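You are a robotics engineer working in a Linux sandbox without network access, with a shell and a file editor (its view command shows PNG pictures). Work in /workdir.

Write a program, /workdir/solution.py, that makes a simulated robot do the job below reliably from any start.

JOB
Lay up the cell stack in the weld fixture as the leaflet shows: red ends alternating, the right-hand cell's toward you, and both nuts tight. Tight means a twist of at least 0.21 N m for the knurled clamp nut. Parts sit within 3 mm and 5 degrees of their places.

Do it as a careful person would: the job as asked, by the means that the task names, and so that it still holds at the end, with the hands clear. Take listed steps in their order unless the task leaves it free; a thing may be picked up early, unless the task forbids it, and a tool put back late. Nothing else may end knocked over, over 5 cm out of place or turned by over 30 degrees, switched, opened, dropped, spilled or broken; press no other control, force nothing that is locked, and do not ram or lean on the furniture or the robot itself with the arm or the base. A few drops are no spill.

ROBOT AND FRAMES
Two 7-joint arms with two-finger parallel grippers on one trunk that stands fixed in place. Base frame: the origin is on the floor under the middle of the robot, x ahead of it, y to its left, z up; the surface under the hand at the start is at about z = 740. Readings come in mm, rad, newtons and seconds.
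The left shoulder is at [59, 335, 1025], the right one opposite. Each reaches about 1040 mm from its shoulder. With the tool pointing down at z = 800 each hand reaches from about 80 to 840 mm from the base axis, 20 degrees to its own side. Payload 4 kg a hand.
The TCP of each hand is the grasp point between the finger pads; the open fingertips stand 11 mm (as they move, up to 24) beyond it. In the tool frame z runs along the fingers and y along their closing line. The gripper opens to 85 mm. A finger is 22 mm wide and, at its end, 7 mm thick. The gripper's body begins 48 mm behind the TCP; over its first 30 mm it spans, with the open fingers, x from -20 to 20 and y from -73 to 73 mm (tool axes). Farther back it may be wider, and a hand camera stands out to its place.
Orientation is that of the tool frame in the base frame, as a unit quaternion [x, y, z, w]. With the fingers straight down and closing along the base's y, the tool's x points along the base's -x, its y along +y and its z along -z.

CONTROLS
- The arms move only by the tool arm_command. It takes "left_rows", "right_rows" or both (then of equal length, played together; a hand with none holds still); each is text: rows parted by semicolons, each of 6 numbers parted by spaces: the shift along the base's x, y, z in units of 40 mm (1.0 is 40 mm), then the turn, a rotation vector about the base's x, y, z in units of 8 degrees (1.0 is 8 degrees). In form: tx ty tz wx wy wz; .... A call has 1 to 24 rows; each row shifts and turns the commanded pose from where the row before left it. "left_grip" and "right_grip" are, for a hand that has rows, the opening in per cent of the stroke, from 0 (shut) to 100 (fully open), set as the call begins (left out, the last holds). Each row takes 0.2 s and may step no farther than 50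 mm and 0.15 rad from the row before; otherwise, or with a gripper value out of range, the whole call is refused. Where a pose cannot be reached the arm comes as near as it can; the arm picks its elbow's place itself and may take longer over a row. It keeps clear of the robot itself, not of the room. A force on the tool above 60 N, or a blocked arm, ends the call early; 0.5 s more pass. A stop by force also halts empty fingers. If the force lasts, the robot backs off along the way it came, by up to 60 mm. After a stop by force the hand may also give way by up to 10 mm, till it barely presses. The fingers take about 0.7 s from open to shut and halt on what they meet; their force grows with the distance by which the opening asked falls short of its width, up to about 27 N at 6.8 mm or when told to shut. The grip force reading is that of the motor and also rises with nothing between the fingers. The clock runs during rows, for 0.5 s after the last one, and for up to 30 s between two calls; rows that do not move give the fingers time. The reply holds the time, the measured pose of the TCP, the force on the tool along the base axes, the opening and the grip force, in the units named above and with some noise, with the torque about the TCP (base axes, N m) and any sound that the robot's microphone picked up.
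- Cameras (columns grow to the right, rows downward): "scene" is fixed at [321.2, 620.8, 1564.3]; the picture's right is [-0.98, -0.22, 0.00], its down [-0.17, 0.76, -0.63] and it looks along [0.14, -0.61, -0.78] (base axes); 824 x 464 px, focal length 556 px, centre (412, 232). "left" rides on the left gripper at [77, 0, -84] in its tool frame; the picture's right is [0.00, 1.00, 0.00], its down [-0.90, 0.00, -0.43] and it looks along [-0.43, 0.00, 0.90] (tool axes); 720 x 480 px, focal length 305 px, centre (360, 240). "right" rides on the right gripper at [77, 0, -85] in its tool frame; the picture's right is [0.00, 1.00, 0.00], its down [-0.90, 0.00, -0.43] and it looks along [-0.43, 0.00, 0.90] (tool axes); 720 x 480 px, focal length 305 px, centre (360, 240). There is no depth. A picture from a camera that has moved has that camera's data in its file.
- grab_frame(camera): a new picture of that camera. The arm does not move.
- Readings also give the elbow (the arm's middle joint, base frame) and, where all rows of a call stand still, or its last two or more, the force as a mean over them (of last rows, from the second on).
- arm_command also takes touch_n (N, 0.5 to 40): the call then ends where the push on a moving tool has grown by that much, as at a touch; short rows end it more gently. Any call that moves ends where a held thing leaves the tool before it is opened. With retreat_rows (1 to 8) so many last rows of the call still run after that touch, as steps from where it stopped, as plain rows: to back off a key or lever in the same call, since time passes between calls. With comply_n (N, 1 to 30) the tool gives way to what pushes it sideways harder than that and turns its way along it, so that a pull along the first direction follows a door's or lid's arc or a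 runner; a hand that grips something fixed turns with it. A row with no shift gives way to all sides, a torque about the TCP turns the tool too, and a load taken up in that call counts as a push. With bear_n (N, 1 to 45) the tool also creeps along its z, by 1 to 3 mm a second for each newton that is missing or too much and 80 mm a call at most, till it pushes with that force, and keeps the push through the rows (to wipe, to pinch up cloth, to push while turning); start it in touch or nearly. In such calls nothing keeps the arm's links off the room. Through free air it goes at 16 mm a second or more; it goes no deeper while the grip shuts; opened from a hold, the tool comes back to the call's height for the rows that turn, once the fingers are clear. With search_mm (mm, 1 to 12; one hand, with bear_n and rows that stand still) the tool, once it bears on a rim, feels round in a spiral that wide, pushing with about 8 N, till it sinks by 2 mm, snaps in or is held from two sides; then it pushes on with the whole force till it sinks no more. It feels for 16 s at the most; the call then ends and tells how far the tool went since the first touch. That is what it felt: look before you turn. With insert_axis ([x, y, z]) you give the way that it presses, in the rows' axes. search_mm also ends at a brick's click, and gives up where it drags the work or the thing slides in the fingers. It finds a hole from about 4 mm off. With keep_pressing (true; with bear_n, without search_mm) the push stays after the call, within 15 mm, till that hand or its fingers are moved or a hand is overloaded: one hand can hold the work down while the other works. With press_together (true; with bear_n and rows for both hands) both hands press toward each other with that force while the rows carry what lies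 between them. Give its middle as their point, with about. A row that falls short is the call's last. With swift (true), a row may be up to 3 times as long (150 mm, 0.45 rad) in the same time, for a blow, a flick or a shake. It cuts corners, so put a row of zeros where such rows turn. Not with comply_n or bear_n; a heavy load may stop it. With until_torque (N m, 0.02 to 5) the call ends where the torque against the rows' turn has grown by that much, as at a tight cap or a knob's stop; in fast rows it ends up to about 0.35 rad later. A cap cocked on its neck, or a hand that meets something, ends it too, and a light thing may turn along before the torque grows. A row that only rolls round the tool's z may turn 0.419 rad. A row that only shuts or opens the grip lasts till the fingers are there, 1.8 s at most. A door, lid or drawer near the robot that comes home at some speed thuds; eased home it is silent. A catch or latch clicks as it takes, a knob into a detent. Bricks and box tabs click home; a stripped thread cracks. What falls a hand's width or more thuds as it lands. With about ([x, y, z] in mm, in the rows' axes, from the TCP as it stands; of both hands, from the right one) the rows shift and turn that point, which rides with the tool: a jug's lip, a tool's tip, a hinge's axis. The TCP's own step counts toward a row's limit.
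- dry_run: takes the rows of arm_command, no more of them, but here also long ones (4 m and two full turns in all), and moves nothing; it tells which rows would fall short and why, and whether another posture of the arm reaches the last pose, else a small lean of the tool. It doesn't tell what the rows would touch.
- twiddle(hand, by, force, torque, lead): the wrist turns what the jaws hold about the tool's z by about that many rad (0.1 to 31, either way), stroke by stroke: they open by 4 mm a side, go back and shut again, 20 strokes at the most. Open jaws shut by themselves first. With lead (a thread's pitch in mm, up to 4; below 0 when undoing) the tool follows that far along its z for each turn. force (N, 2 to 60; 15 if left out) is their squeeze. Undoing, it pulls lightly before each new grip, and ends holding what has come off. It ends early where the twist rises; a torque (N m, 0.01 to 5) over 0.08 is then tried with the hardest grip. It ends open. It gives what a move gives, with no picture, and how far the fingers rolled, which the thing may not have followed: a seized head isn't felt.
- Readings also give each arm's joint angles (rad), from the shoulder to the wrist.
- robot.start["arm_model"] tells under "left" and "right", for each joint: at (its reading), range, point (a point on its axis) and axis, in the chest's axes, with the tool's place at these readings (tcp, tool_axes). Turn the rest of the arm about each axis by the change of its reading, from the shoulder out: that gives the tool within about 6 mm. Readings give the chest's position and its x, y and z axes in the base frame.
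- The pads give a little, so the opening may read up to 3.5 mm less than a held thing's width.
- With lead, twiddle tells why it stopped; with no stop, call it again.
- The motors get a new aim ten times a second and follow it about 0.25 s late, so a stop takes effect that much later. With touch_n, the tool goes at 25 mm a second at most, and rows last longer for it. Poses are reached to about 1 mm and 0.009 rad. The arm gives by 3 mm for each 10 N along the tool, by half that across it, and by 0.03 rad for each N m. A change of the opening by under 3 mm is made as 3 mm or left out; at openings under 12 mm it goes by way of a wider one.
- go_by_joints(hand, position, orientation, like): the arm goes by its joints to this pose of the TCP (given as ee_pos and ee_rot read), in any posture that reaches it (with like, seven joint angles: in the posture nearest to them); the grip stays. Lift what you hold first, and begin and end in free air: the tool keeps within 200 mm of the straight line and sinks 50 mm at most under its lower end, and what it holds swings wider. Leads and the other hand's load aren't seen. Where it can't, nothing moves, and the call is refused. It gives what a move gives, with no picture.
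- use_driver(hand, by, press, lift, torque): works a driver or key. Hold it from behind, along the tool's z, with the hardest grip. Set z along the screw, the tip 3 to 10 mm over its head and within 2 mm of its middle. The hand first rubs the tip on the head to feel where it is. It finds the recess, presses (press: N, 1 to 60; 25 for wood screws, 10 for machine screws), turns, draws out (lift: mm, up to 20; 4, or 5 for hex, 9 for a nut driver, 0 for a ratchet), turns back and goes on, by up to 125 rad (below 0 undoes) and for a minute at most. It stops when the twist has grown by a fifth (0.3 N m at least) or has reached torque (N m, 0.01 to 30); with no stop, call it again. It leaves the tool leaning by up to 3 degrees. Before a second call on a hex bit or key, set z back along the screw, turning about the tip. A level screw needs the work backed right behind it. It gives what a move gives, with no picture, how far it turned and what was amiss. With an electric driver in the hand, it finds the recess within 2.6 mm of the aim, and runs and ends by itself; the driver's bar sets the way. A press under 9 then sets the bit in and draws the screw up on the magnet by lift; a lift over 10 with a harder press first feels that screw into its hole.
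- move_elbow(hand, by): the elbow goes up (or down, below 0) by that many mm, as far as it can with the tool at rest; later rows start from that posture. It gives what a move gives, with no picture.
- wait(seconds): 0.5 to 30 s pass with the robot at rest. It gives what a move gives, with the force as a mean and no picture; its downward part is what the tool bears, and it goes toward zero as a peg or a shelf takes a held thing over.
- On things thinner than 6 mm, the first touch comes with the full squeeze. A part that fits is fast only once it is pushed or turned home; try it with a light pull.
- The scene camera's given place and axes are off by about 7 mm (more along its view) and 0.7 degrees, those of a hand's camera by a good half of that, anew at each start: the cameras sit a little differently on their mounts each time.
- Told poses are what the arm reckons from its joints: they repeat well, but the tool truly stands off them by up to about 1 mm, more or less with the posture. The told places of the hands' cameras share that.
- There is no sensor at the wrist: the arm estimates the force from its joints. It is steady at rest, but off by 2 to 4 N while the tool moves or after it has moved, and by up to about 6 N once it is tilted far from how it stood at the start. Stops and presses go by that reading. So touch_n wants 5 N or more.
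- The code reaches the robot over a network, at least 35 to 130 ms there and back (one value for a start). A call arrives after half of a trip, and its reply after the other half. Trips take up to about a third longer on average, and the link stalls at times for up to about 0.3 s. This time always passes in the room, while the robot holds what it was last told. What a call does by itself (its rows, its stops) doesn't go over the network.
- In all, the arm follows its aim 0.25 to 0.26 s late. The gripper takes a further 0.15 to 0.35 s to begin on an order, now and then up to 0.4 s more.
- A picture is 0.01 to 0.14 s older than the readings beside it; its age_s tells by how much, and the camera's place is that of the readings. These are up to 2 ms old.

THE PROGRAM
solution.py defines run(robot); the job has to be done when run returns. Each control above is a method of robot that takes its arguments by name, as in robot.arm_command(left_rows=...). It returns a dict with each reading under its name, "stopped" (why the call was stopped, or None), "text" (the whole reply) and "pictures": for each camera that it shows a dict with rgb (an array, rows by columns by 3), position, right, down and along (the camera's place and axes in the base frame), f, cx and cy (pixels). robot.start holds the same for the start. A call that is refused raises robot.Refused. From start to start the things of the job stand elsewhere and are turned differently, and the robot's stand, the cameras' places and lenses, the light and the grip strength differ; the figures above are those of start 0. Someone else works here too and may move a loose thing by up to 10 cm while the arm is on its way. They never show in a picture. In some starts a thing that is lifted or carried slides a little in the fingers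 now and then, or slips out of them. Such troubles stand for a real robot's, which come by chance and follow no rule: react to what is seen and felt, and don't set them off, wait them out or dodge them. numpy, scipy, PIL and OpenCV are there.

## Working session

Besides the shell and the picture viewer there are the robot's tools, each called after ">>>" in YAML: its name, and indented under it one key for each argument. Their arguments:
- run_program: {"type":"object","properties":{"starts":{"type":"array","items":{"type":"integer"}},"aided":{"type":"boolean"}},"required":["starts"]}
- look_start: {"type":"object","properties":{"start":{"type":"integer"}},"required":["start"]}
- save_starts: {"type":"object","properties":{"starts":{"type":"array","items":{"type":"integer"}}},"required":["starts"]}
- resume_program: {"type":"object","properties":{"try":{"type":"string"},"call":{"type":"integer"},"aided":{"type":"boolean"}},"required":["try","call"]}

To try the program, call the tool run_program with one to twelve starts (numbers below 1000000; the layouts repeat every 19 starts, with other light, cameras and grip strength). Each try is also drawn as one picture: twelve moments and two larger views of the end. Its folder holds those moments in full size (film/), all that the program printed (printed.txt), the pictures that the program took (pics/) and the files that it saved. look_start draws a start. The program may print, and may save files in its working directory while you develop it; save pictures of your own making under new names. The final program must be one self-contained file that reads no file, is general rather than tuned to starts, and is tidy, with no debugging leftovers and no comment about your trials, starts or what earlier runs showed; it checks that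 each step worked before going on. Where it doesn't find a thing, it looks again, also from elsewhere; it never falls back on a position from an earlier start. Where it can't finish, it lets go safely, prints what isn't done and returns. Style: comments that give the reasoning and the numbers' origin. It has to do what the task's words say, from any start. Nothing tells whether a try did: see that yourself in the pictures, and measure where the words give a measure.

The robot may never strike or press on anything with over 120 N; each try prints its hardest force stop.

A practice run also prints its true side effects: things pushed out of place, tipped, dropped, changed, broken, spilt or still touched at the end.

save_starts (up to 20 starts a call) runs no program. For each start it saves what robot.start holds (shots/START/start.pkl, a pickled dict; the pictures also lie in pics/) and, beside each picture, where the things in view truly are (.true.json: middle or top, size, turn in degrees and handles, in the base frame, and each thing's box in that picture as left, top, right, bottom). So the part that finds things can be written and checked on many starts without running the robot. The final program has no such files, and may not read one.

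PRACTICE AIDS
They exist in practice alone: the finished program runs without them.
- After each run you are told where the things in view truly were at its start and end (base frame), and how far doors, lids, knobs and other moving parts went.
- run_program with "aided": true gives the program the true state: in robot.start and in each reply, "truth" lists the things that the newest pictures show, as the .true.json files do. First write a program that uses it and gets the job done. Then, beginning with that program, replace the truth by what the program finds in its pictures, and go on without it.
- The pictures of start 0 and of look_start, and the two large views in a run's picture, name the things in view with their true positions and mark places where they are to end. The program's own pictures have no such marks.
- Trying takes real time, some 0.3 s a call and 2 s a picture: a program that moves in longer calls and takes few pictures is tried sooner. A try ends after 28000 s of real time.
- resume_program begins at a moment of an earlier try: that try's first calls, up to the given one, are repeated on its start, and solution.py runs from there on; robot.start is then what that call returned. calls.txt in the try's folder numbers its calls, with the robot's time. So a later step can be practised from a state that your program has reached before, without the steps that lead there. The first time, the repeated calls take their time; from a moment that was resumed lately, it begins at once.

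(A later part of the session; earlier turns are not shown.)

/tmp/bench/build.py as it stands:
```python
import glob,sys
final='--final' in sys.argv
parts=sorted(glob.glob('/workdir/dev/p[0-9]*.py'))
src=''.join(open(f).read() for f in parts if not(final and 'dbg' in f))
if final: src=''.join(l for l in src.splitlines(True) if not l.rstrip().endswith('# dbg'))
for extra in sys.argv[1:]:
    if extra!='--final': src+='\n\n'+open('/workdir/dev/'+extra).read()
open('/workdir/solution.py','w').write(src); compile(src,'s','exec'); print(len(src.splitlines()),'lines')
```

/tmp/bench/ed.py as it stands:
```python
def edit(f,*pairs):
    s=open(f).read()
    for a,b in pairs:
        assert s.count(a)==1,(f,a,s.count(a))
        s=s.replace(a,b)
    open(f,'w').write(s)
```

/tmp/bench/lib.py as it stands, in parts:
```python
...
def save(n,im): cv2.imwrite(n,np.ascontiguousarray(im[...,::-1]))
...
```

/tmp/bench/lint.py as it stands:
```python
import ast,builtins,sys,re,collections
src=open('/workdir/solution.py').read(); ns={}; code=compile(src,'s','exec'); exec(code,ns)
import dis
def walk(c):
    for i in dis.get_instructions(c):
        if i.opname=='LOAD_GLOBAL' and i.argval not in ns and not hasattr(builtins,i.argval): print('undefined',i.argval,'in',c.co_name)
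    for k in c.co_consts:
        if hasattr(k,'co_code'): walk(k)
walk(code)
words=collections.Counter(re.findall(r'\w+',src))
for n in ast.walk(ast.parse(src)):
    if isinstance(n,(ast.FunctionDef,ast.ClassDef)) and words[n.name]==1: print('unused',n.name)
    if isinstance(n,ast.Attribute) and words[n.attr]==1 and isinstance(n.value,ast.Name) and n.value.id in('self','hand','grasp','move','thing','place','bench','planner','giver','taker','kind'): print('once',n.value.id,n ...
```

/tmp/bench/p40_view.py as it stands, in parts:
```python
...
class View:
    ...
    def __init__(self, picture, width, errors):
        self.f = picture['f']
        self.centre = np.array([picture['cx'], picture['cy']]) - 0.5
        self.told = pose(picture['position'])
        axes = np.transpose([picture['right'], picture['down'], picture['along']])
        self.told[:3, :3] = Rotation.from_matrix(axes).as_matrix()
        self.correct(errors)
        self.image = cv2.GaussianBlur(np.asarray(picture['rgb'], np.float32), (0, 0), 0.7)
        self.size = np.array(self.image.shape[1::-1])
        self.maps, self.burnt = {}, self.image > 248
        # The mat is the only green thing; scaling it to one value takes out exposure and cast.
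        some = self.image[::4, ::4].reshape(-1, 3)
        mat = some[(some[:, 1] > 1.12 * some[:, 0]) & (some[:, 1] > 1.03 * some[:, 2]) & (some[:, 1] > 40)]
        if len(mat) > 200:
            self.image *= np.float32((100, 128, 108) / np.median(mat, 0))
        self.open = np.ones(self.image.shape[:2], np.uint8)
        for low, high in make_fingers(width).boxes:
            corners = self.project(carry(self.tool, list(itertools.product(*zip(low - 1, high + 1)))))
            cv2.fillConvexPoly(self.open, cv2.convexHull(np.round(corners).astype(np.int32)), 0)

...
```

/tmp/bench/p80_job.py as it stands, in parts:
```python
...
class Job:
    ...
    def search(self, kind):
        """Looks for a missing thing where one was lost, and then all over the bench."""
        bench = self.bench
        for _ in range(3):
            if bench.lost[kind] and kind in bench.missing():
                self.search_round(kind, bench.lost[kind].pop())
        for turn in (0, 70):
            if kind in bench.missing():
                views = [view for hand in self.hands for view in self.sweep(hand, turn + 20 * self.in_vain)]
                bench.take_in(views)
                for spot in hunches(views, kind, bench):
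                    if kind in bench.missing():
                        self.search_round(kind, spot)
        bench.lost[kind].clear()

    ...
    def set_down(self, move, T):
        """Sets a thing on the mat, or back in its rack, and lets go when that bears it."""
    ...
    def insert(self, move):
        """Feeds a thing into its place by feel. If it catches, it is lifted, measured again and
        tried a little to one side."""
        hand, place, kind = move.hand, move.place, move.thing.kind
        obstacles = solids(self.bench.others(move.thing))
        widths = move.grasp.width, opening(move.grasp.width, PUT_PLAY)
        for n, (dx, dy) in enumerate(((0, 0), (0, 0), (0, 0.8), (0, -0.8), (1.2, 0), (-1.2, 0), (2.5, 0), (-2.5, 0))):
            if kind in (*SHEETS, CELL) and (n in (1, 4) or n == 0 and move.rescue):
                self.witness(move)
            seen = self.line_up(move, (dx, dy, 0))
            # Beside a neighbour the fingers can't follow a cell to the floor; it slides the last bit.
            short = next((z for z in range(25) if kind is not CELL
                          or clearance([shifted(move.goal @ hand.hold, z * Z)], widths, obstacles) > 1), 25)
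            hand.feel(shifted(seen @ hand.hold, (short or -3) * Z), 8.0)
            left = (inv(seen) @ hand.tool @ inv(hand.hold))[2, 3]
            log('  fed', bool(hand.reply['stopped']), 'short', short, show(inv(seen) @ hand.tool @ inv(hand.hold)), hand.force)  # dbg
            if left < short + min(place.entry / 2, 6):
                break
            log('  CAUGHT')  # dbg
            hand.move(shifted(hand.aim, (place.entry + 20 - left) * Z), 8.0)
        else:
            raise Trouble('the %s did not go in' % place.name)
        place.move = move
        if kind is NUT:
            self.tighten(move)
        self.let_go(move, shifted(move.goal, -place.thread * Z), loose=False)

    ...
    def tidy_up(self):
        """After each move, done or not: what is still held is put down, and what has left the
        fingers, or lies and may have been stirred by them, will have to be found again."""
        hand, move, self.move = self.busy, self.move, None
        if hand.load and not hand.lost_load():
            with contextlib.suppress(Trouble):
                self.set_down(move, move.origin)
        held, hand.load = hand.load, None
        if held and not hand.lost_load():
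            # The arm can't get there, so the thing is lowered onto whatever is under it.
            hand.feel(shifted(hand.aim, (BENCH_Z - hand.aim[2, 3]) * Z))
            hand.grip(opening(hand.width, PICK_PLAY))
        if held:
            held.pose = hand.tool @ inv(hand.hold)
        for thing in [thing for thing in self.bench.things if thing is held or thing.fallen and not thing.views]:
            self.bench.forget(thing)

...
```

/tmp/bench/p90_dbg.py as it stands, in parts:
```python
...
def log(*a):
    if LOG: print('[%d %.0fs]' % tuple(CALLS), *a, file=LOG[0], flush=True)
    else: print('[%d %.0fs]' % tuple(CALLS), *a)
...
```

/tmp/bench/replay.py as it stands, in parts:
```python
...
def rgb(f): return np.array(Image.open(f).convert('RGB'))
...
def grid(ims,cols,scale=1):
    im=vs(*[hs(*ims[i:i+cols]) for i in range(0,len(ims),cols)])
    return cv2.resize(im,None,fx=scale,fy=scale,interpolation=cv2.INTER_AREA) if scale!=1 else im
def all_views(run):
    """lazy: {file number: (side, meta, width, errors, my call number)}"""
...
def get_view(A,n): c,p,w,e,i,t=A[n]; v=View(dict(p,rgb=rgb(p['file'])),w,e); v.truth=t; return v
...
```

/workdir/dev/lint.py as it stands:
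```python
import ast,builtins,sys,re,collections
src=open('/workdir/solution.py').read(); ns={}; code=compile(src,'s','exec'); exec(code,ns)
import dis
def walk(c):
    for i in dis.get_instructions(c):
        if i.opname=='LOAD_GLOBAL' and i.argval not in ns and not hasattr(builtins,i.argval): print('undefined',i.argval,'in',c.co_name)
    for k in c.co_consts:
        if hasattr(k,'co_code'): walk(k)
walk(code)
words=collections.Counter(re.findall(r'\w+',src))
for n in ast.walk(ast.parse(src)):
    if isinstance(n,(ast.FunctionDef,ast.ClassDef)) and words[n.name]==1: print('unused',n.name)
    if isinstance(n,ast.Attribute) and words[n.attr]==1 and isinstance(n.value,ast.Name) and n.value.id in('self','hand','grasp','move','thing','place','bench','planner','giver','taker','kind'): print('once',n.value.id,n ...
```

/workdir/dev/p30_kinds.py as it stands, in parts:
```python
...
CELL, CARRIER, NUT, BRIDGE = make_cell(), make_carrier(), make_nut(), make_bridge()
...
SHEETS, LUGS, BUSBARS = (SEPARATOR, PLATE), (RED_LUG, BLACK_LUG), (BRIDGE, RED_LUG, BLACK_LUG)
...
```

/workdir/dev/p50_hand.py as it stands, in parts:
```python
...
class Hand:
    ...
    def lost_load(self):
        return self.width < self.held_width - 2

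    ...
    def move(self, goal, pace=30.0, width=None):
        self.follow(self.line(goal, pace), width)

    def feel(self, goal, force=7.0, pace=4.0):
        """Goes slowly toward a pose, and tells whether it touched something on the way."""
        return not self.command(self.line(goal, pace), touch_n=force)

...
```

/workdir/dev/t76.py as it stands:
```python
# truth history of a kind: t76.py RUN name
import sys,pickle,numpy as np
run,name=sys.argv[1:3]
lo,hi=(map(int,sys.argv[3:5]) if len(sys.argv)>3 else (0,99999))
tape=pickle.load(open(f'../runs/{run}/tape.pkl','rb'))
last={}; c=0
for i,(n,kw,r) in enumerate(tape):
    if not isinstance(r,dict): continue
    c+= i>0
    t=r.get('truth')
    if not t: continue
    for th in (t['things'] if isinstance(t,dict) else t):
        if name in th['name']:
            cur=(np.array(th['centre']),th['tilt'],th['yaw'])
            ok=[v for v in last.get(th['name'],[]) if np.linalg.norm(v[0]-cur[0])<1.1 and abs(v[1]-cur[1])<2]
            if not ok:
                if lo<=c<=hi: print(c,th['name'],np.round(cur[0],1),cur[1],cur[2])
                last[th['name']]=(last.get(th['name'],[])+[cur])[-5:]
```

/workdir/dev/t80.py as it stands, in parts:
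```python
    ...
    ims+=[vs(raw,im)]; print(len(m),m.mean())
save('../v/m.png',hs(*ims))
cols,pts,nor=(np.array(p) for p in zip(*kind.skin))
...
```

```bash
cd /workdir/dev; cat > /tmp/e.py <<'E'
from ed import edit
edit('p40_view.py',
('''        # The mat is the only green thing; scaling it to one value takes out exposure and cast.
        some = self.image[::4, ::4].reshape(-1, 3)
        mat = some[(some[:, 1] > 1.12 * some[:, 0]) & (some[:, 1] > 1.03 * some[:, 2]) & (some[:, 1] > 40)]
''','''        # The mat is the only green thing; scaling it to one value takes out exposure and cast. A cast
        # trades red for blue, and leaves log(green / red) + log(green / blue) at about 0.41.
        some = self.image[::4, ::4].reshape(-1, 3)
        red, green, blue = np.log(some.T + 1)
        mat = some[(np.abs(2 * green - red - blue - 0.41) < 0.17) & (np.abs(green - blue - 0.11) < 0.22) & (some[:, 1] > 40)]
'''))
edit('p80_job.py',
('''        if hand.load and not hand.lost_load():
            with contextlib.suppress(Trouble):
                self.set_down(move, move.origin)
''','''        for _ in range(3):
            if hand.load and not hand.lost_load():
                with contextlib.suppress(Trouble):
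                    self.set_down(move, move.origin)
'''))
E
PYTHONPATH=. python3 /tmp/e.py && python3 build.py && python3 lint.py; ./lg2.sh 040_start66 640 960 190 | grep -v "  seated\|  way "; python3 t76.py 040_start66 "red pole" 600 960 | cut -c1-100 | awk 'NR%1==0' | tail -60
```

```text
2672 lines
unused run
unused restore
unused __getattr__
[647 1556s]   gripped 16.0 23.8 [ 2.   1.  -0.2] (-0.05 0.03 -0.63 | 0.25 -0.01 0.06)
[650 1561s]    !! arm_command stopped in row 5 (right hand): the held thing left the tool; the commanded pose is now the measured one ['heard: thud']
[650 1561s] TROUBLE the red pole lug slipped out of the fingers
[660 1583s] red lug   right cost 2.2 place side [  0   0  22   0   0 180] w 16 depth 14.7 lean 0 (456.14 -122.34 741.03 | 0.02 -0.09 171.74) -> (542.19 -59.36 848.80 | 0.00 0.00 180.00)
[668 1596s]   gripped 16.0 23.6 [ 1.2  1.  -0.2] (0.12 -0.36 -0.23 | -0.36 -0.07 0.04)
[680 1608s]   fed True short 0 (0.04 -0.37 6.49 | -0.04 0.01 -0.10) [0.4 1.5 2.6]
[680 1608s]   CAUGHT
[690 1615s]   fed True short 0 (-0.59 0.19 6.33 | -0.30 -0.09 -0.50) [0.5 0.4 1.5]
[690 1615s]   CAUGHT
[698 1622s]   fed True short 0 (-0.18 -0.09 5.35 | 0.07 0.22 0.73) [0.8 1.2 0.5]
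[698 1622s]   CAUGHT
[708 1630s]   fed True short 0 (0.07 -0.48 6.43 | -0.32 0.20 -0.58) [0.8 1.2 0.3]
[708 1630s]   CAUGHT
[716 1638s]   fed True short 0 (0.76 -0.25 6.69 | 0.06 0.16 0.42) [-0.2  1.4  0.1]
[716 1638s]   CAUGHT
[724 1645s]   fed True short 0 (0.61 -0.16 6.61 | -0.17 0.03 0.40) [0.7 1.9 0.2]
[724 1645s]   CAUGHT
[736 1654s]   fed True short 0 (0.43 0.02 7.31 | 0.09 0.37 0.90) [0.  0.5 1.7]
[736 1654s]   CAUGHT
[746 1662s]   fed True short 0 (0.28 0.45 6.73 | 0.14 -0.07 -0.66) [-0.1  1.4  1. ]
[746 1662s]   CAUGHT
[747 1664s] TROUBLE the red lug did not go in
[753 1673s]   set down (0.98 0.94 2.64 | 0.28 -1.57 0.20) [1.6 1.6 0.3]
[758 1682s] red lug   left cost 2.5 place side [   0    0   22    0    0 -120] w 16 depth 14.7 lean 0 (455.20 -122.70 741.18 | 0.02 -0.09 171.67) -> (542.19 -59.36 848.80 | 0.00 0.00 180.00)
[761 1687s] red lug   left cost 2.5 place side [   0    0   22    0    0 -120] w 16 depth 14.7 lean 0 (460.82 -123.15 741.18 | -0.01 -0.09 171.65) -> (542.19 -59.36 848.80 | 0.00 0.00 180.00
[770 1699s]   gripped 15.6 24.0 [-1.1 -0.2  1.1] (-0.12 -0.12 -0.76 | -0.17 -0.32 0.36)
[773 1703s]    !! arm_command stopped in row 5 (left hand): the held thing left the tool; the commanded pose is now the measured one ['heard: thud, thud']
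[773 1703s] TROUBLE the red pole lug slipped out of the fingers
[782 1724s]   sighting red pole lug [517.54 -78.38 740.  ] 0.37 (430.88 -125.00 752.15 | 180.00 78.00 151.70) TRUTH (array([-1.44, -0.85,  0.15]), 102, 62.0)
[792 1774s]   sighting red pole lug [ 440.44 -130.15  740.  ] 0.4 (429.89 -125.04 752.15 | 180.00 78.00 153.76) TRUTH (array([-0.63, -1.16,  0.15]), 102, 62.0)
[794 1805s] STAGE red pole lug RESCUE  left cost 0.2 lift side [  0   0   0   0 180   0] w 21 depth 7.5 lean -54 (429.89 -125.04 752.15 | 180.00 78.00 153.76) -> (417.20 -13.86 752.15 | 180.
[800 1817s]   gripped 20.8 23.9 [-0.2  1.6  0. ] (-0.35 0.20 -0.23 | -0.02 -0.27 0.21)
[802 1820s]   TRUTH lifted off [ 0.87 -1.69  0.76] tilt 102 mine 101.2
[808 1830s]   set down (0.78 -0.48 -0.01 | -0.26 -0.10 0.02) [-1.3  2.5  1.4]
[820 1858s]   sighting red pole lug [428.05 -13.86 740.  ] 0.37 (417.23 -15.56 752.15 | -180.00 -78.00 1.82) TRUTH (array([-1.08, -0.78,  0.15]), 103, 90.0)
[821 1858s] STAGE red pole lug RESCUE  left cost 0.2 lift side [  0   0   0 180   0   0] w 21 depth 7.5 lean -54 (417.23 -15.56 752.15 | -180.00 -78.00 1.82) -> (417.20 -13.86 752.15 | -180.
[827 1891s]   gripped 20.8 23.7 [-1.8  1.1  0.5] (0.25 -0.75 -0.36 | -0.30 -0.40 0.20)
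[828 1894s] TROUBLE the red pole lug slipped out of the fingers
[838 1917s]   sighting red pole lug [427.97 -14.95 740.  ] 0.39 (396.01 -39.19 752.15 | 180.00 -78.00 0.52) TRUTH (array([-1.87, -0.91, -0.85]), 98, 0.0)
[839 1917s] STAGE red pole lug RESCUE  left cost 0.2 lift side [  0   0   0 180   0   0] w 21 depth 7.5 lean -54 (396.01 -39.19 752.15 | 180.00 -78.00 0.52) -> (417.20 -13.86 752.15 | -180.0
[845 1945s]   gripped 24.0 23.3 [-0.7  1.6 -0.5] (-0.45 -0.59 0.00 | -0.03 -0.13 -0.09)
[847 1948s] TROUBLE the fingers did not shut on the red pole lug as they should
[857 1971s]   sighting red pole lug [407.12 -39.3  740.  ] 0.38 (396.41 -41.19 750.68 | 98.00 -0.00 92.65) TRUTH (array([-1.39, -1.32, -0.13]), 98, 1.0)
[858 1971s] STAGE red pole lug RESCUE  left cost 3.5 lift side [  0   0   0 127 127   0] w 24 depth 7.5 lean -42 (396.41 -41.19 750.68 | 98.00 -0.00 92.65) -> (417.20 -13.86 750.68 | 98.00 0
[864 2006s]   gripped 24.0 23.7 [-0.4  2.3  1.4] (-0.21 0.52 -0.07 | 0.16 0.09 -0.13)
[866 2009s]   TRUTH lifted off [ 0.67 -1.8   1.17] tilt 98 mine 98.3
[873 2028s]   set down (-0.91 0.18 -0.10 | -0.22 -0.18 0.12) [ 0.  -1.7  0.5]
[884 2046s]   sighting red pole lug [417.2  -24.85 740.  ] 0.39 (415.32 -15.29 750.68 | -98.00 0.00 -179.58) TRUTH (array([-0.4 ,  0.28, -0.13]), 98, -91.0)
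[886 2073s] STAGE red pole lug RESCUE  right cost 8.3 place side [ 0 -2 22  0  0 90] w 16 depth 14.7 lean 52 (415.32 -15.29 750.68 | -98.00 0.00 -179.58) -> (417.19 -33.86 740.00 | 0.00 0.00
[892 2084s]   gripped 15.6 23.8 [ 2.3 -0.2  0.6] (0.18 0.38 -0.21 | -0.41 0.15 0.16)
[894 2087s]   TRUTH lifted off [-0.74 -0.15 -0.22] tilt 98 mine 97.5
[900 2100s]   set down (-0.03 -0.88 0.11 | 0.16 0.22 -0.11) [1.9 1.5 2.7]
[903 2102s] red lug   right cost 2.3 place side [  0   0  22   0   0 180] w 16 depth 14.7 lean 0 (417.19 -33.86 740.00 | 0.00 0.00 180.00) -> (542.19 -59.36 848.80 | 0.00 0.00 180.00)
[912 2118s]   gripped 16.0 23.5 [1.5 1.1 1. ] (-0.24 -0.19 -0.28 | -0.06 -0.11 0.33)
[922 2130s]   fed True short 0 (0.57 -0.69 1.42 | -0.29 -0.03 0.01) [2.  1.4 2.3]
[954 2184s] real time 1535 cpu 464
714 red pole lug [547. -59. 870.] 7 96.0
716 red pole lug [547. -59. 864.] 10 94.0
717 red pole lug [547. -60. 882.] 10 94.0
718 red pole lug [546. -61. 882.] 9 94.0
720 red pole lug [545. -61. 873.] 9 93.0
722 red pole lug [546. -59. 870.] 9 95.0
724 red pole lug [546. -59. 863.] 13 93.0
725 red pole lug [546. -60. 882.] 13 93.0
726 red pole lug [547. -61. 882.] 13 92.0
728 red pole lug [550. -60. 874.] 12 93.0
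730 red pole lug [550. -60. 870.] 13 94.0
732 red pole lug [551. -59. 867.] 13 93.0
734 red pole lug [550. -60. 864.] 13 93.0
737 red pole lug [550. -59. 881.] 13 91.0
738 red pole lug [547. -60. 882.] 12 90.0
740 red pole lug [545. -62. 874.] 13 89.0
742 red pole lug [545. -59. 869.] 12 91.0
744 red pole lug [546. -60. 868.] 12 90.0
746 red pole lug [546. -60. 863.] 13 90.0
747 red pole lug [546. -60. 881.] 13 90.0
748 red pole lug [546. -60. 899.] 13 90.0
749 red pole lug [ 459. -125.  898.] 12 83.0
750 red pole lug [ 459. -124.  793.] 12 83.0
751 red pole lug [ 459. -125.  794.] 12 83.0
752 red pole lug [ 461. -125.  784.] 12 82.0
753 red pole lug [ 462. -125.  752.] 1 82.0
754 red pole lug [ 461. -125.  751.] 0 82.0
771 red pole lug [ 461. -125.  781.] 0 82.0
772 red pole lug [ 461. -125.  901.] 0 82.0
773 red pole lug [ 444. -132.  753.] 90 59.0
774 red pole lug [ 439. -131.  750.] 102 62.0
801 red pole lug [ 440. -131.  800.] 102 63.0
803 red pole lug [ 439. -131.  901.] 102 63.0
804 red pole lug [426. -16. 901.] 103 90.0
805 red pole lug [426. -16. 795.] 103 90.0
807 red pole lug [427. -16. 786.] 103 90.0
808 red pole lug [427. -16. 750.] 103 90.0
827 red pole lug [427. -18. 750.] 103 93.0
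828 red pole lug [405. -40. 749.] 98 0.0
845 red pole lug [406. -42. 749.] 98 1.0
865 red pole lug [406. -42. 799.] 98 2.0
867 red pole lug [406. -42. 900.] 98 2.0
868 red pole lug [403. -25. 904.] 162 144.0
869 red pole lug [419. -25. 899.] 98 -91.0
870 red pole lug [418. -26. 794.] 98 -91.0
872 red pole lug [416. -26. 785.] 98 -91.0
873 red pole lug [415. -26. 749.] 98 -91.0
893 red pole lug [416. -26. 799.] 98 -93.0
895 red pole lug [416. -26. 901.] 98 -91.0
896 red pole lug [418. -35. 902.] 1 90.0
897 red pole lug [417. -36. 796.] 1 90.0
899 red pole lug [417. -36. 786.] 1 90.0
900 red pole lug [417. -36. 751.] 0 90.0
913 red pole lug [417. -36. 781.] 0 90.0
914 red pole lug [417. -36. 902.] 0 90.0
915 red pole lug [543. -61. 900.] 0 90.0
916 red pole lug [543. -61. 885.] 0 90.0
918 red pole lug [543. -61. 875.] 0 90.0
920 red pole lug [543. -60. 872.] 0 89.0
922 red pole lug [543. -59. 860.] 0 90.0
```

```bash
cd /workdir/dev; awk -F'[][ ]' '$2>=668 && $2<=700' ../runs/040_start66/log.txt | cut -c1-250; python3 t76.py 040_start66 "red pole" 660 700 | cut -c1-100; sed -n '/def witness/,/def let_go/p' p80_job.py; python3 - <<'E'
from replay import *
run='040_start66'; A,S=all_views(run); ims=[]
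for c in (673,677,684,720):
    n=max(k for k in A if A[k][4]<=c); v=get_view(A,n); im=np.ascontiguousarray(np.clip(v.image,0,255).astype(np.uint8)[::-1,::-1]); im=im[60:260,260:460]; im=cv2.resize(im,None,fx=2.4,fy=2.4,interpolation=cv2.INTER_CUBIC); cv2.putText(im,'%d'%(A[n][4]),(5,20),0,.7,(255,255,0),2); ims.append(im)
save('../v/m.png',grid(ims,2,1))
E
```

```text
[668 1596s]   gripped 16.0 23.6 [ 1.2  1.  -0.2] (0.12 -0.36 -0.23 | -0.36 -0.07 0.04)
[673 1602s]   held ['0.66', '0.57', '0.55', '0.12'] (-0.25 0.09 0.28 | -0.01 -0.03 0.55)
[673 1602s]   in hand (-0.20 0.07 0.20 | -0.01 -0.00 1.27) w 16.0
[673 1602s]   TRUTH gauge off [ 0.77 -1.84 -1.18] tilt 1 mine 0.3
[675 1603s]   held ['0.74', '0.66', '0.66', '0.15'] (-0.29 -0.01 0.28 | -0.00 0.39 -0.19)
[675 1603s]   in hand (-0.21 -0.01 0.20 | -0.00 0.09 -0.16) w 16.0
[675 1603s]   TRUTH gauge off [ 1.25 -2.01 -1.09] tilt 0 mine 0.2
[675 1603s]   anchor 0.59 (-0.90 -1.07 -0.61 | 0.13 -0.04 -0.00) miss (0.36 0.70 17.81 | -0.38 -0.00 0.04)
[677 1604s]   held ['0.73', '0.65', '0.64', '0.21'] (-0.13 0.01 0.11 | -0.00 0.32 0.05)
[677 1604s]   in hand (-0.11 0.01 0.12 | -0.00 0.07 0.06) w 16.0
[677 1604s]   TRUTH gauge off [ 1.47 -1.65 -1.6 ] tilt 1 mine 0.4
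[677 1604s]   anchor 0.6 (-0.93 -0.85 -0.45 | 0.18 -0.02 0.02) miss (0.65 -0.07 13.16 | 0.06 -0.25 0.08)
[679 1606s]   held ['0.76', '0.68', '0.19', '0.21'] (0.02 0.00 0.02 | -0.01 0.08 0.01)
[679 1606s]   in hand (-0.02 0.00 0.07 | -0.01 0.02 0.06) w 16.0
[679 1606s]   TRUTH gauge off [ 1.43 -1.9  -1.72] tilt 1 mine 0.3
[679 1606s]   anchor 0.61 (-0.60 -1.18 -0.47 | 0.18 -0.02 0.07) miss (0.28 -0.01 10.29 | 0.05 -0.24 0.11)
[680 1608s]   fed True short 0 (0.04 -0.37 6.49 | -0.04 0.01 -0.10) [0.4 1.5 2.6]
[680 1608s]   CAUGHT
[683 1610s]   held ['0.69', '0.60', '0.60', '0.11'] (0.00 -0.02 -0.39 | 0.01 -0.47 -0.14)
[683 1610s]   in hand (-0.20 -0.01 -0.16 | 0.01 -0.10 -0.15) w 16.0
[683 1610s]   TRUTH gauge off [ 1.37 -1.99 -1.33] tilt 3 mine 0.2
[685 1611s]   held ['0.72', '0.64', '0.64', '0.17'] (0.10 -0.01 -0.02 | 0.01 -0.60 -0.48)
[685 1611s]   in hand (-0.02 -0.01 0.06 | 0.01 -0.11 -0.53) w 16.0
[685 1611s]   TRUTH gauge off [ 1.1  -1.21 -1.32] tilt 3 mine 0.4
[685 1611s]   anchor 0.58 (-0.83 -1.17 -0.21 | 0.14 -0.02 -0.07) miss (1.06 1.58 16.63 | -0.42 0.28 -0.48)
[687 1612s]   held ['0.71', '0.64', '0.64', '0.21'] (-0.06 -0.02 0.12 | -0.01 -0.63 0.37)
[687 1612s]   in hand (-0.13 -0.02 0.12 | -0.01 -0.11 0.35) w 16.0
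[687 1612s]   TRUTH gauge off [ 1.64 -1.55 -1.13] tilt 3 mine 0.3
[687 1612s]   anchor 0.58 (-1.20 -0.98 -0.44 | 0.17 -0.02 -0.01) miss (-0.00 -0.85 13.66 | 0.03 0.21 -0.18)
[689 1614s]   held ['0.73', '0.67', '0.67', '0.22'] (0.53 0.00 -0.39 | 0.01 -0.99 -0.56)
[689 1614s]   in hand (0.10 0.00 0.02 | 0.00 -0.16 -0.65) w 16.0
[689 1614s]   TRUTH gauge off [ 1.62 -1.48 -1.65] tilt 3 mine 0.4
[689 1614s]   anchor 0.59 (-1.02 -1.04 -0.59 | 0.20 -0.01 0.06) miss (-0.24 0.26 10.33 | -0.01 0.36 -0.43)
[690 1615s]   fed True short 0 (-0.59 0.19 6.33 | -0.30 -0.09 -0.50) [0.5 0.4 1.5]
[690 1615s]   CAUGHT
[693 1618s]   held ['0.64', '0.58', '0.57', '0.18'] (0.19 -0.01 -0.48 | -0.00 -0.91 0.26)
[693 1618s]   in hand (-0.07 -0.01 -0.20 | -0.00 -0.19 0.28) w 16.0
[693 1618s]   TRUTH gauge off [ 1.36 -1.58 -1.06] tilt 4 mine 0.5
[695 1619s]   held ['0.67', '0.58', '0.57', '0.15'] (0.03 0.05 0.07 | 0.04 -0.92 -2.28)
[695 1619s]   in hand (-0.08 0.05 0.12 | 0.02 -0.17 -2.57) w 16.0
[695 1619s]   TRUTH gauge off [ 1.29 -1.22 -1.85] tilt 4 mine 0.3
[695 1619s]   anchor 0.58 (-0.58 -1.17 -0.51 | 0.12 -0.03 -0.11) miss (0.97 0.58 17.45 | -0.15 0.35 -2.04)
[697 1620s]   held ['0.68', '0.60', '0.60', '0.19'] (0.02 -0.07 0.06 | -0.04 -0.84 2.59)
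[697 1620s]   in hand (-0.03 -0.07 0.06 | -0.02 -0.18 2.70) w 16.0
[697 1620s]   TRUTH gauge off [ 2.13 -1.69 -1.97] tilt 4 mine 0.2
[697 1620s]   anchor 0.58 (-0.63 -1.07 -0.48 | 0.18 -0.00 0.04) miss (0.02 -0.87 13.56 | -0.36 0.04 2.40)
[698 1622s]   fed True short 0 (-0.18 -0.09 5.35 | 0.07 0.22 0.73) [0.8 1.2 0.5]
[698 1622s]   CAUGHT
669 red pole lug [ 456. -125.  782.] 0 82.0
670 red pole lug [ 456. -125.  900.] 0 82.0
671 red pole lug [543. -61. 900.] 1 90.0
672 red pole lug [543. -62. 884.] 1 90.0
674 red pole lug [544. -61. 876.] 0 89.0
676 red pole lug [544. -60. 871.] 1 89.0
678 red pole lug [544. -60. 868.] 1 89.0
680 red pole lug [544. -60. 865.] 3 89.0
681 red pole lug [545. -60. 883.] 3 89.0
682 red pole lug [544. -62. 884.] 3 89.0
684 red pole lug [543. -61. 875.] 3 89.0
686 red pole lug [545. -59. 871.] 3 89.0
688 red pole lug [545. -60. 868.] 3 89.0
690 red pole lug [545. -60. 864.] 4 89.0
691 red pole lug [545. -60. 884.] 4 89.0
692 red pole lug [543. -61. 884.] 4 90.0
694 red pole lug [544. -60. 875.] 4 90.0
696 red pole lug [545. -59. 872.] 4 92.0
698 red pole lug [545. -59. 864.] 7 90.0
699 red pole lug [545. -59. 884.] 7 90.0
700 red pole lug [544. -61. 884.] 7 89.0
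    def witness(self, move):
        """Has the other hand look at a held sheet or cell from the side. Its own camera sees it
        end on, and can hardly tell how far along it is held."""
        hand, other, thing = move.hand, self.other(move.hand), move.thing
        hand.travel(hand.aloft(move.goal @ hand.hold))
        hand.picture()
        with contextlib.suppress(Trouble):
            other.travel(other.overlooking(thing.middle, 140, 270 * other.sign, 48), OPEN)
        view = other.picture()
        self.park(other)
        T = side_pose(view, thing.kind, thing.pose, move.grasp.frame, [(make_fingers(hand.width), hand.tool)])
        log('  witness', show(inv(thing.pose @ move.grasp.frame) @ T @ move.grasp.frame), 'TRUTH', true_near(view.truth, thing.kind, T))  # dbg
        note('witness', move, view, out=T)  # dbg
        hand.hold = move.grasp.squared(inv(T) @ hand.tool)

    def sight(self, move):
        """Takes a picture, and from it measures both the thing and its goal, so that the
        camera's and the arm's errors drop out. The busbars go by the carrier's windows."""
        view = move.hand.picture()
        # Close over the comb, a sheet's foot can't be told from the slot behind it.
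        if move.thing.kind not in SHEETS:
            self.gauge(move, view)
        anchor = self.bench.of(CARRIER)[0] if move.thing.kind in BUSBARS else self.fixture
        T, (edges,) = settle([view], anchor.kind, anchor.pose, (1, 1, 1, 0.1, 0.1, 0.2), 2, self.bench.others(anchor),
                             pose(carry(anchor.pose, (0, 0, 60 * (anchor.kind is FIXTURE)))))
        seen = T @ inv(self.fixture.pose @ pose((0, 0, CARRIER_Z * (anchor.kind is CARRIER)))) @ move.goal
        log('  anchor', round(edges, 2), show(inv(move.goal) @ seen), 'miss', show(inv(seen) @ move.thing.pose))  # dbg
        return seen

    def let_go(self, move, T, loose=True):
```

View /workdir/v/m.png

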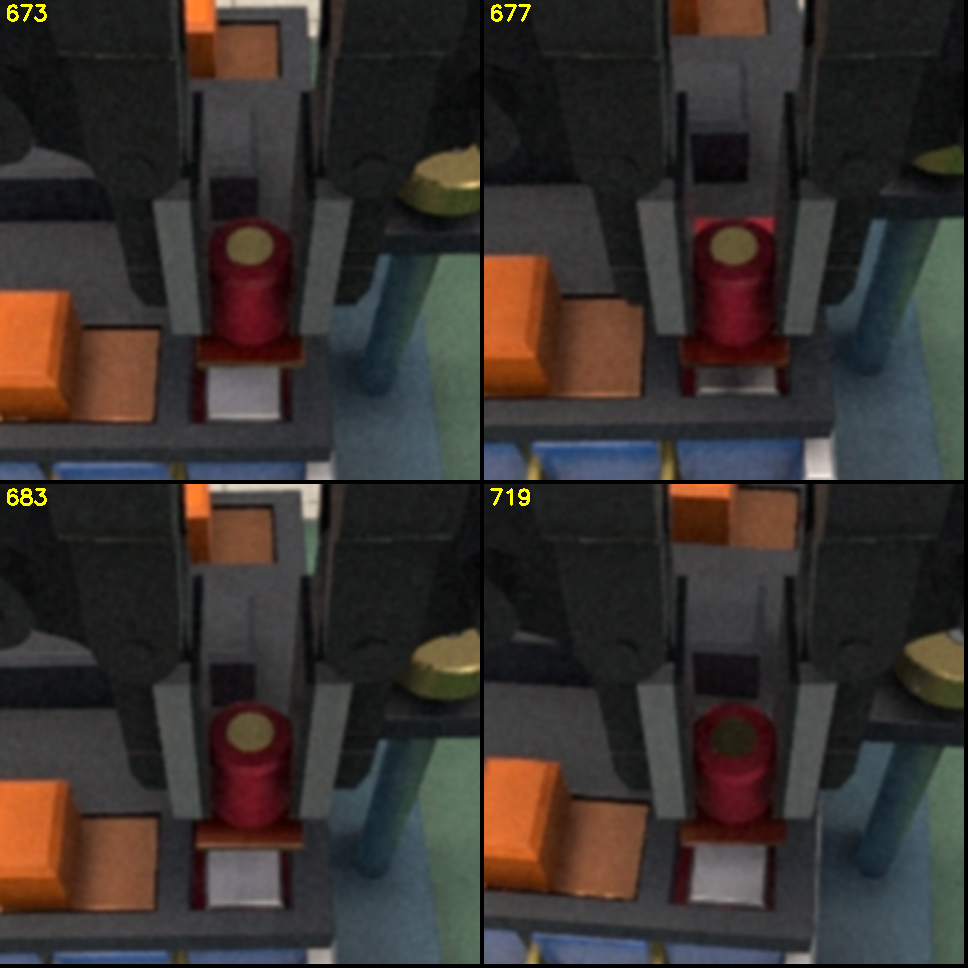

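```bash
cd /workdir/dev; cat > /tmp/e.py <<'E'
from ed import edit
edit('p80_job.py',
('''        """Feeds a thing into its place by feel. If it catches, it is lifted, measured again and
        tried a little to one side."""
''','''        """Feeds a thing into its place by feel. If it catches, it is lifted, measured again and
        tried a little to one side: first across a narrow slot, else along the camera's view."""
'''),
('''        for n, (dx, dy) in enumerate(((0, 0), (0, 0), (0, 0.8), (0, -0.8), (1.2, 0), (-1.2, 0), (2.5, 0), (-2.5, 0))):
            if kind in (*SHEETS, CELL) and (n in (1, 4) or n == 0 and move.rescue):
''','''        slotted, across, along = kind in (*SHEETS, CELL), [(0, 0.8), (0, -0.8)], [(-1.2, 0), (1.2, 0)]
        offsets = [(0, 0), (0, 0), *across, *along] if slotted else [(0, 0), *along, *across]
        for n, (dx, dy) in enumerate(offsets + [(-2.5, 0), (2.5, 0)]):
            if slotted and (n in (1, 4) or n == 0 and move.rescue):
'''))
E
PYTHONPATH=. python3 /tmp/e.py && python3 build.py && python3 lint.py; df -h /workdir | tail -1; grep -c CAUGHT ../runs/0{29,40}_*/log.txt; grep -h "  fed" ../runs/0{29,40}_*/log.txt | wc -l
```

```text
2674 lines
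unused run
unused restore
unused __getattr__
/dev/vda        252G  9.8G   72G  12% /
../runs/029_start36/log.txt:0
../runs/029_start37/log.txt:5
../runs/029_start38/log.txt:0
../runs/029_start39/log.txt:3
../runs/029_start40/log.txt:2
../runs/029_start41/log.txt:1
../runs/040_start60/log.txt:4
../runs/040_start61/log.txt:7
../runs/040_start62/log.txt:0
../runs/040_start63/log.txt:0
../runs/040_start64/log.txt:1
../runs/040_start66/log.txt:9
235
```

>>> save_starts:
  starts: [120,121,122,123,124,125,126,127,128,129,130,131,132,133,134,135,136,137,138,139]

```text
shots/120: start.pkl, pics/000_scene.true.json, pics/000_right.true.json, pics/000_left.true.json
shots/121: start.pkl, pics/000_scene.true.json, pics/000_right.true.json, pics/000_left.true.json
shots/122: start.pkl, pics/000_scene.true.json, pics/000_right.true.json, pics/000_left.true.json
shots/123: start.pkl, pics/000_scene.true.json, pics/000_right.true.json, pics/000_left.true.json
shots/124: start.pkl, pics/000_scene.true.json, pics/000_right.true.json, pics/000_left.true.json
shots/125: start.pkl, pics/000_scene.true.json, pics/000_right.true.json, pics/000_left.true.json
shots/126: start.pkl, pics/000_scene.true.json, pics/000_right.true.json, pics/000_left.true.json
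shots/127: start.pkl, pics/000_scene.true.json, pics/000_right.true.json, pics/000_left.true.json
shots/128: start.pkl, pics/000_scene.true.json, pics/000_right.true.json, pics/000_left.true.json
shots/129: start.pkl, pics/000_scene.true.json, pics/000_right.true.json, pics/000_left.true.json
shots/130: start.pkl, pics/000_scene.true.json, pics/000_right.true.json, pics/000_left.true.json
shots/131: start.pkl, pics/000_scene.true.json, pics/000_right.true.json, pics/000_left.true.json
shots/132: start.pkl, pics/000_scene.true.json, pics/000_right.true.json, pics/000_left.true.json
shots/133: start.pkl, pics/000_scene.true.json, pics/000_right.true.json, pics/000_left.true.json
shots/134: start.pkl, pics/000_scene.true.json, pics/000_right.true.json, pics/000_left.true.json
shots/135: start.pkl, pics/000_scene.true.json, pics/000_right.true.json, pics/000_left.true.json
shots/136: start.pkl, pics/000_scene.true.json, pics/000_right.true.json, pics/000_left.true.json
shots/137: start.pkl, pics/000_scene.true.json, pics/000_right.true.json, pics/000_left.true.json
shots/138: start.pkl, pics/000_scene.true.json, pics/000_right.true.json, pics/000_left.true.json
shots/139: start.pkl, pics/000_scene.true.json, pics/000_right.true.json, pics/000_left.true.json
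```

```bash
cd /workdir/dev; cat > t83.py <<'E'
from replay import *
import sys,re
np.set_printoptions(suppress=True,linewidth=150)
seen={}
for d in sorted(glob.glob('../runs/*'))+sorted(glob.glob('../shots/*')):
    s=int(re.findall(r'\d+',d)[-1])
    for c in ('left','right'):
        f=glob.glob(f'{d}/pics/000_{c}.png')
        if f and (s,c) not in seen:
            im=rgb(f[0]).astype(np.float32); bl=cv2.GaussianBlur(im,(0,0),.7)
            r,g,b=cv2.split(np.log(bl+1)); m=(np.abs(2*g-r-b-0.41)<0.17)&(np.abs(g-b-0.11)<0.22)&(bl[...,1]>40)
            mb=np.median(bl[m],0); m=cv2.erode(m.astype(np.uint8),np.ones((5,5)))>0
            noise=np.median(np.abs((im-bl)[...,1][m]))/mb[1]*100
            G=im[...,1]; e1=np.hypot(*np.gradient(cv2.GaussianBlur(G,(0,0),.6))); e2=np.hypot(*np.gradient(cv2.GaussianBlur(G,(0,0),2)))
            k=e2>np.percentile(e2,99); sharp=np.percentile(e1[k]/e2[k],80)
            seen[s,c]=(mb[1],mb[1]/mb[2],mb[1]**2/mb[0]/mb[2],noise,sharp,(im>248).any(2).mean()*100)
V=np.array(list(seen.values())); print('bright cast green noise sharp burnt'); print(np.percentile(V,[0,5,50,95,100],axis=0).round(2))
for i,n in enumerate('bright cast green noise sharp burnt'.split()):
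    rows=sorted(seen.items(),key=lambda kv:kv[1][i])
    print(n,'low',[(k[0],k[1][0],round(float(v[i]),2)) for k,v in rows[:6]]); print(n,'high',[(k[0],k[1][0],round(float(v[i]),2)) for k,v in rows[-6:]])
E
python3 t83.py; for r in 029_start37 029_start39 029_start40 029_start41 040_start61 040_start64; do echo $r; grep "CAUGHT\|cost " ../runs/$r/log.txt | awk '/CAUGHT/{c++; next} {if(c) print c, last; c=0; last=$0} END{if(c) print c,last}' | cut -c1-130; done
```

```text
bright cast green noise sharp burnt
[[ 90.02   1.     1.39   0.2    1.81   0.  ]
 [101.47   1.05   1.44   0.22   1.95   0.  ]
 [125.3    1.11   1.51   0.38   2.36   0.34]
 [156.01   1.19   1.58   0.73   2.83   3.81]
 [175.64   1.26   1.63   0.86   2.92  12.61]]
bright low [(58, 'r', 90.02), (16, 'r', 93.15), (21, 'r', 94.1), (128, 'r', 95.75), (44, 'l', 96.0), (63, 'r', 97.38)]
bright high [(64, 'l', 162.15), (112, 'l', 164.84), (139, 'l', 165.01), (131, 'l', 169.07), (111, 'r', 172.09), (131, 'r', 175.64)]
cast low [(103, 'l', 1.0), (60, 'l', 1.0), (111, 'r', 1.01), (103, 'r', 1.02), (112, 'l', 1.03), (111, 'l', 1.04)]
cast high [(8, 'r', 1.2), (40, 'l', 1.21), (62, 'l', 1.21), (130, 'l', 1.21), (6, 'l', 1.22), (53, 'r', 1.26)]
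green low [(42, 'l', 1.39), (105, 'r', 1.39), (139, 'l', 1.4), (53, 'r', 1.41), (45, 'r', 1.42), (127, 'l', 1.43)]
green high [(118, 'r', 1.59), (51, 'l', 1.59), (130, 'l', 1.6), (119, 'r', 1.6), (6, 'l', 1.62), (15, 'r', 1.63)]
noise low [(105, 'r', 0.2), (52, 'l', 0.2), (34, 'l', 0.2), (133, 'l', 0.21), (126, 'l', 0.21), (13, 'l', 0.22)]
noise high [(55, 'l', 0.76), (38, 'r', 0.78), (66, 'r', 0.8), (128, 'r', 0.81), (30, 'r', 0.82), (16, 'l', 0.86)]
sharp low [(128, 'r', 1.81), (38, 'l', 1.86), (5, 'l', 1.9), (1, 'l', 1.9), (124, 'r', 1.92), (119, 'l', 1.92)]
sharp high [(14, 'l', 2.89), (122, 'r', 2.89), (13, 'r', 2.9), (106, 'l', 2.9), (123, 'l', 2.91), (132, 'l', 2.92)]
burnt low [(16, 'l', 0.0), (18, 'l', 0.0), (21, 'r', 0.0), (44, 'l', 0.0), (44, 'r', 0.0), (50, 'l', 0.0)]
burnt high [(131, 'l', 5.89), (64, 'l', 7.58), (139, 'l', 8.43), (112, 'l', 9.98), (111, 'r', 11.46), (131, 'r', 12.61)]
029_start37
5 [312 583s] cell 2 from the right   right cost 4.3 place side [ 0  0 91  0  0  0] w 26 depth 14.0 lean 30 (522.30 118.39 745.24 |
029_start39
1 [68 134s] left separator   right cost 1.6 place side [  0   0  80   0   0 180] w 3 depth 22.0 lean 18 (542.76 -326.11 745.23 | 0
1 [229 353s] cell 1 from the right   left cost 1.7 place side [  0   0  91   0   0 180] w 26 depth 14.0 lean 12 (532.83 234.40 745
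1 [279 422s] cell 2 from the right   left cost 0.7 place side [ 0  0 91  0  0  0] w 26 depth 14.0 lean 12 (532.46 175.99 744.86 | 
029_start40
1 [204 324s] cell 3 from the right   left cost 2.1 place side [  0   0  91   0   0 180] w 26 depth 14.0 lean 12 (598.19 391.57 739
1 [272 440s] cell 1 from the right   right cost 2.1 place side [ 0  0 91  0  0  0] w 26 depth 14.0 lean 0 (445.68 -245.51 740.00 |
029_start41
1 [322 537s] cell 4 from the right   left cost 0.4 place side [ 0  0 91  0  0  0] w 26 depth 14.0 lean 12 (633.61 126.13 745.02 | 
040_start61
7 [390 751s] cell 4 from the right   left cost 7.5 place side [  0   0  91   0   0 180] w 26 depth 14.0 lean -18 (679.98 68.84 745
040_start64
1 [524 1177s] right nut   right cost 1.7 place side [   0    0   16    0    0 -150] w 30 depth 11.5 lean 0 (448.14 -104.74 740.00 
```

```bash
cd /workdir/dev; awk -F'[][ ]' '$2>=345 && $2<=500' ../runs/040_start61/log.txt | grep -v "  new\|anchor\|  held\|in hand\|  seated" | cut -c1-200 | head -120
```

```text
[346 668s]   hover [0.64 0.45] 0.79 (-0.01 0.18 0.41 | 0.14 0.06 0.04) (682.27 69.04 745.10 | 0.06 0.27 0.05)
[349 673s]   gripped 26.4 33.3 [ 2.5 -0.2  1.2] (0.03 -0.20 0.19 | 0.02 0.01 -0.32)
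[350 674s]    !! arm_command stopped in row 5 (right hand): the held thing left the tool; the commanded pose is now the measured one []
[350 674s] TROUBLE the cell slipped out of the fingers
[362 714s] cell 2 from the right   left cost 5.0 place side [ 0  0 91  0  0  0] w 26 depth 14.0 lean 24 (682.51 127.50 744.47 | 0.13 -0.06 -0.03) -> (647.61 -129.07 754.00 | 0.00 0.00 0.11)
[364 718s]   inspect True (-0.10 -0.37 0.23 | -0.17 0.19 0.13)
[367 721s]   hover [0.66 0.44] 0.79 (-0.05 0.32 0.74 | -0.01 -0.05 -0.01) (682.37 127.45 745.44 | -0.04 0.08 0.09)
[370 725s]   gripped 26.4 33.9 [1.4 0.4 1.8] (-0.05 0.54 -0.23 | 0.07 -0.32 -0.15)
[375 734s]   TRUTH gauge off [-0.58 -1.54 -0.37] tilt 0 mine 0.6
[377 735s]   TRUTH gauge off [-0.08 -1.13 -0.18] tilt 0 mine 0.0
[379 736s]   TRUTH gauge off [-0.01 -0.89 -0.65] tilt 0 mine 0.0
[381 738s]   TRUTH gauge off [-0.76 -1.54  0.08] tilt 0 mine 0.0
[382 743s]   fed False short 15 (-0.12 -0.27 15.33 | 0.12 -0.06 -0.08) [ 1.8 -3.3 -7.4]
[390 751s] cell 4 from the right   left cost 7.5 place side [  0   0  91   0   0 180] w 26 depth 14.0 lean -18 (679.98 68.84 745.63 | 0.03 0.00 0.22) -> (647.49 -68.41 754.00 | 0.00 0.00 0.11)
[393 765s]   inspect True (0.14 0.20 -0.26 | -0.10 0.11 -0.03)
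[396 769s]   hover [0.67 0.5 ] 0.86 (-0.31 -0.02 -0.14 | -0.05 0.21 -0.07) (679.81 69.03 745.22 | -0.12 0.32 0.13)
[399 773s]   gripped 26.4 34.2 [2.7 1.  1.1] (0.72 -0.11 0.22 | 0.12 0.26 -0.18)
[404 780s]   TRUTH gauge off [0.13 1.09 0.5 ] tilt 0 mine 0.6
[406 781s]   TRUTH gauge off [-0.65  0.84  1.03] tilt 1 mine 0.2
[408 782s]   TRUTH gauge off [-0.17  0.96  1.23] tilt 1 mine 0.2
[409 786s]   fed True short 15 (-1.37 -0.08 39.66 | 0.10 0.41 0.17) [-1.  -0.1 -8.9]
[409 786s]   CAUGHT
[417 805s]   side 0.63
[417 805s]   witness (0.00 -0.00 -0.00 | -0.00 0.00 -0.00) TRUTH (array([ 0.75, -1.37,  0.81]), 2, -90.0)
[417 805s]   TRUTH witness off [-0.76  1.36  0.81] tilt 2 mine 0.3
[419 806s]   TRUTH gauge off [-0.8   1.36  0.85] tilt 2 mine 0.1
[421 807s]   TRUTH gauge off [-0.45  1.31  0.52] tilt 2 mine 0.1
[423 809s]   TRUTH gauge off [-0.64  1.32  0.75] tilt 2 mine 0.5
[425 810s]   TRUTH gauge off [-0.8   0.75  0.74] tilt 1 mine 0.5
[427 811s]   TRUTH gauge off [-0.44  1.16  0.78] tilt 2 mine 0.4
[428 815s]   fed True short 15 (-0.58 -0.80 41.19 | -0.02 -0.03 0.02) [-1.8 -0.7 -5.6]
[428 815s]   CAUGHT
[431 818s]   TRUTH gauge off [-0.99  0.51  0.69] tilt 2 mine 0.1
[433 819s]   TRUTH gauge off [-0.79  0.71  1.18] tilt 2 mine 0.0
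[435 820s]   TRUTH gauge off [-0.76  0.6   1.18] tilt 2 mine 0.1
[436 825s]   fed True short 15 (-0.12 -0.35 41.46 | -0.05 -0.23 0.12) [-0.9  0.7 -6.6]
[436 825s]   CAUGHT
[439 828s]   TRUTH gauge off [-1.13  1.2   1.18] tilt 2 mine 0.2
[441 829s]   TRUTH gauge off [-0.47  1.3   0.7 ] tilt 2 mine 0.1
[443 830s]   TRUTH gauge off [-0.91  1.08  0.6 ] tilt 2 mine 0.2
[445 832s]   TRUTH gauge off [-0.27  1.41  1.24] tilt 2 mine 0.2
[446 836s]   fed True short 15 (-0.86 0.16 40.69 | 0.33 -0.22 -0.18) [-0.4  1.3 -7. ]
[446 836s]   CAUGHT
[454 857s]   side 0.64
[454 857s]   witness (0.00 -0.00 0.00 | -0.00 0.00 0.00) TRUTH (array([ 1.11, -1.12,  0.55]), 2, -89.0)
[454 857s]   TRUTH witness off [-1.1   1.13  0.55] tilt 2 mine 0.3
[456 859s]   TRUTH gauge off [-0.84  1.3   0.7 ] tilt 2 mine 0.1
[458 860s]   TRUTH gauge off [-0.88  1.09  0.67] tilt 2 mine 0.1
[460 861s]   TRUTH gauge off [-0.8   1.56  0.8 ] tilt 2 mine 0.4
[462 862s]   TRUTH gauge off [-0.38  0.93  0.64] tilt 2 mine 0.3
[463 866s]   fed True short 15 (-1.36 -0.47 42.10 | 0.23 0.25 -0.05) [-0.5 -1.4 -5.7]
[463 866s]   CAUGHT
[466 870s]   TRUTH gauge off [-0.44  1.52  0.61] tilt 2 mine 0.3
[468 870s]   TRUTH gauge off [-1.02  1.21  0.65] tilt 2 mine 0.3
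[470 872s]   TRUTH gauge off [-0.91  1.51  1.34] tilt 2 mine 0.2
[472 873s]   TRUTH gauge off [-0.51  1.14  1.27] tilt 2 mine 0.2
[474 874s]   TRUTH gauge off [-0.76  0.97  0.85] tilt 2 mine 0.2
[475 878s]   fed True short 15 (0.16 -0.32 40.37 | 0.08 -0.19 -0.02) [-1.6 -0.5 -5.9]
[475 878s]   CAUGHT
[478 881s]   TRUTH gauge off [-0.57  1.19  0.99] tilt 2 mine 0.1
[480 882s]   TRUTH gauge off [-0.57  0.92  0.51] tilt 2 mine 0.1
[482 883s]   TRUTH gauge off [-0.73  1.27  0.51] tilt 2 mine 0.1
[483 887s]   fed True short 15 (-1.02 -0.22 43.38 | -0.18 -0.13 0.04) [ 0.8  1.4 -5.5]
[483 887s]   CAUGHT
[486 891s]   TRUTH gauge off [-0.87  1.29  1.09] tilt 2 mine 0.3
[488 892s]   TRUTH gauge off [-0.85  1.65  1.23] tilt 2 mine 0.4
[490 893s]   TRUTH gauge off [-0.21  1.72  0.94] tilt 2 mine 0.2
[492 894s]   TRUTH gauge off [-0.85  1.52  0.75] tilt 2 mine 0.1
[494 895s]   TRUTH gauge off [-0.11  1.13  1.38] tilt 2 mine 0.1
[495 901s]   fed False short 15 (-0.27 0.25 17.09 | 0.11 0.07 0.23) [ 3.2 -0.4 -8.4]
```

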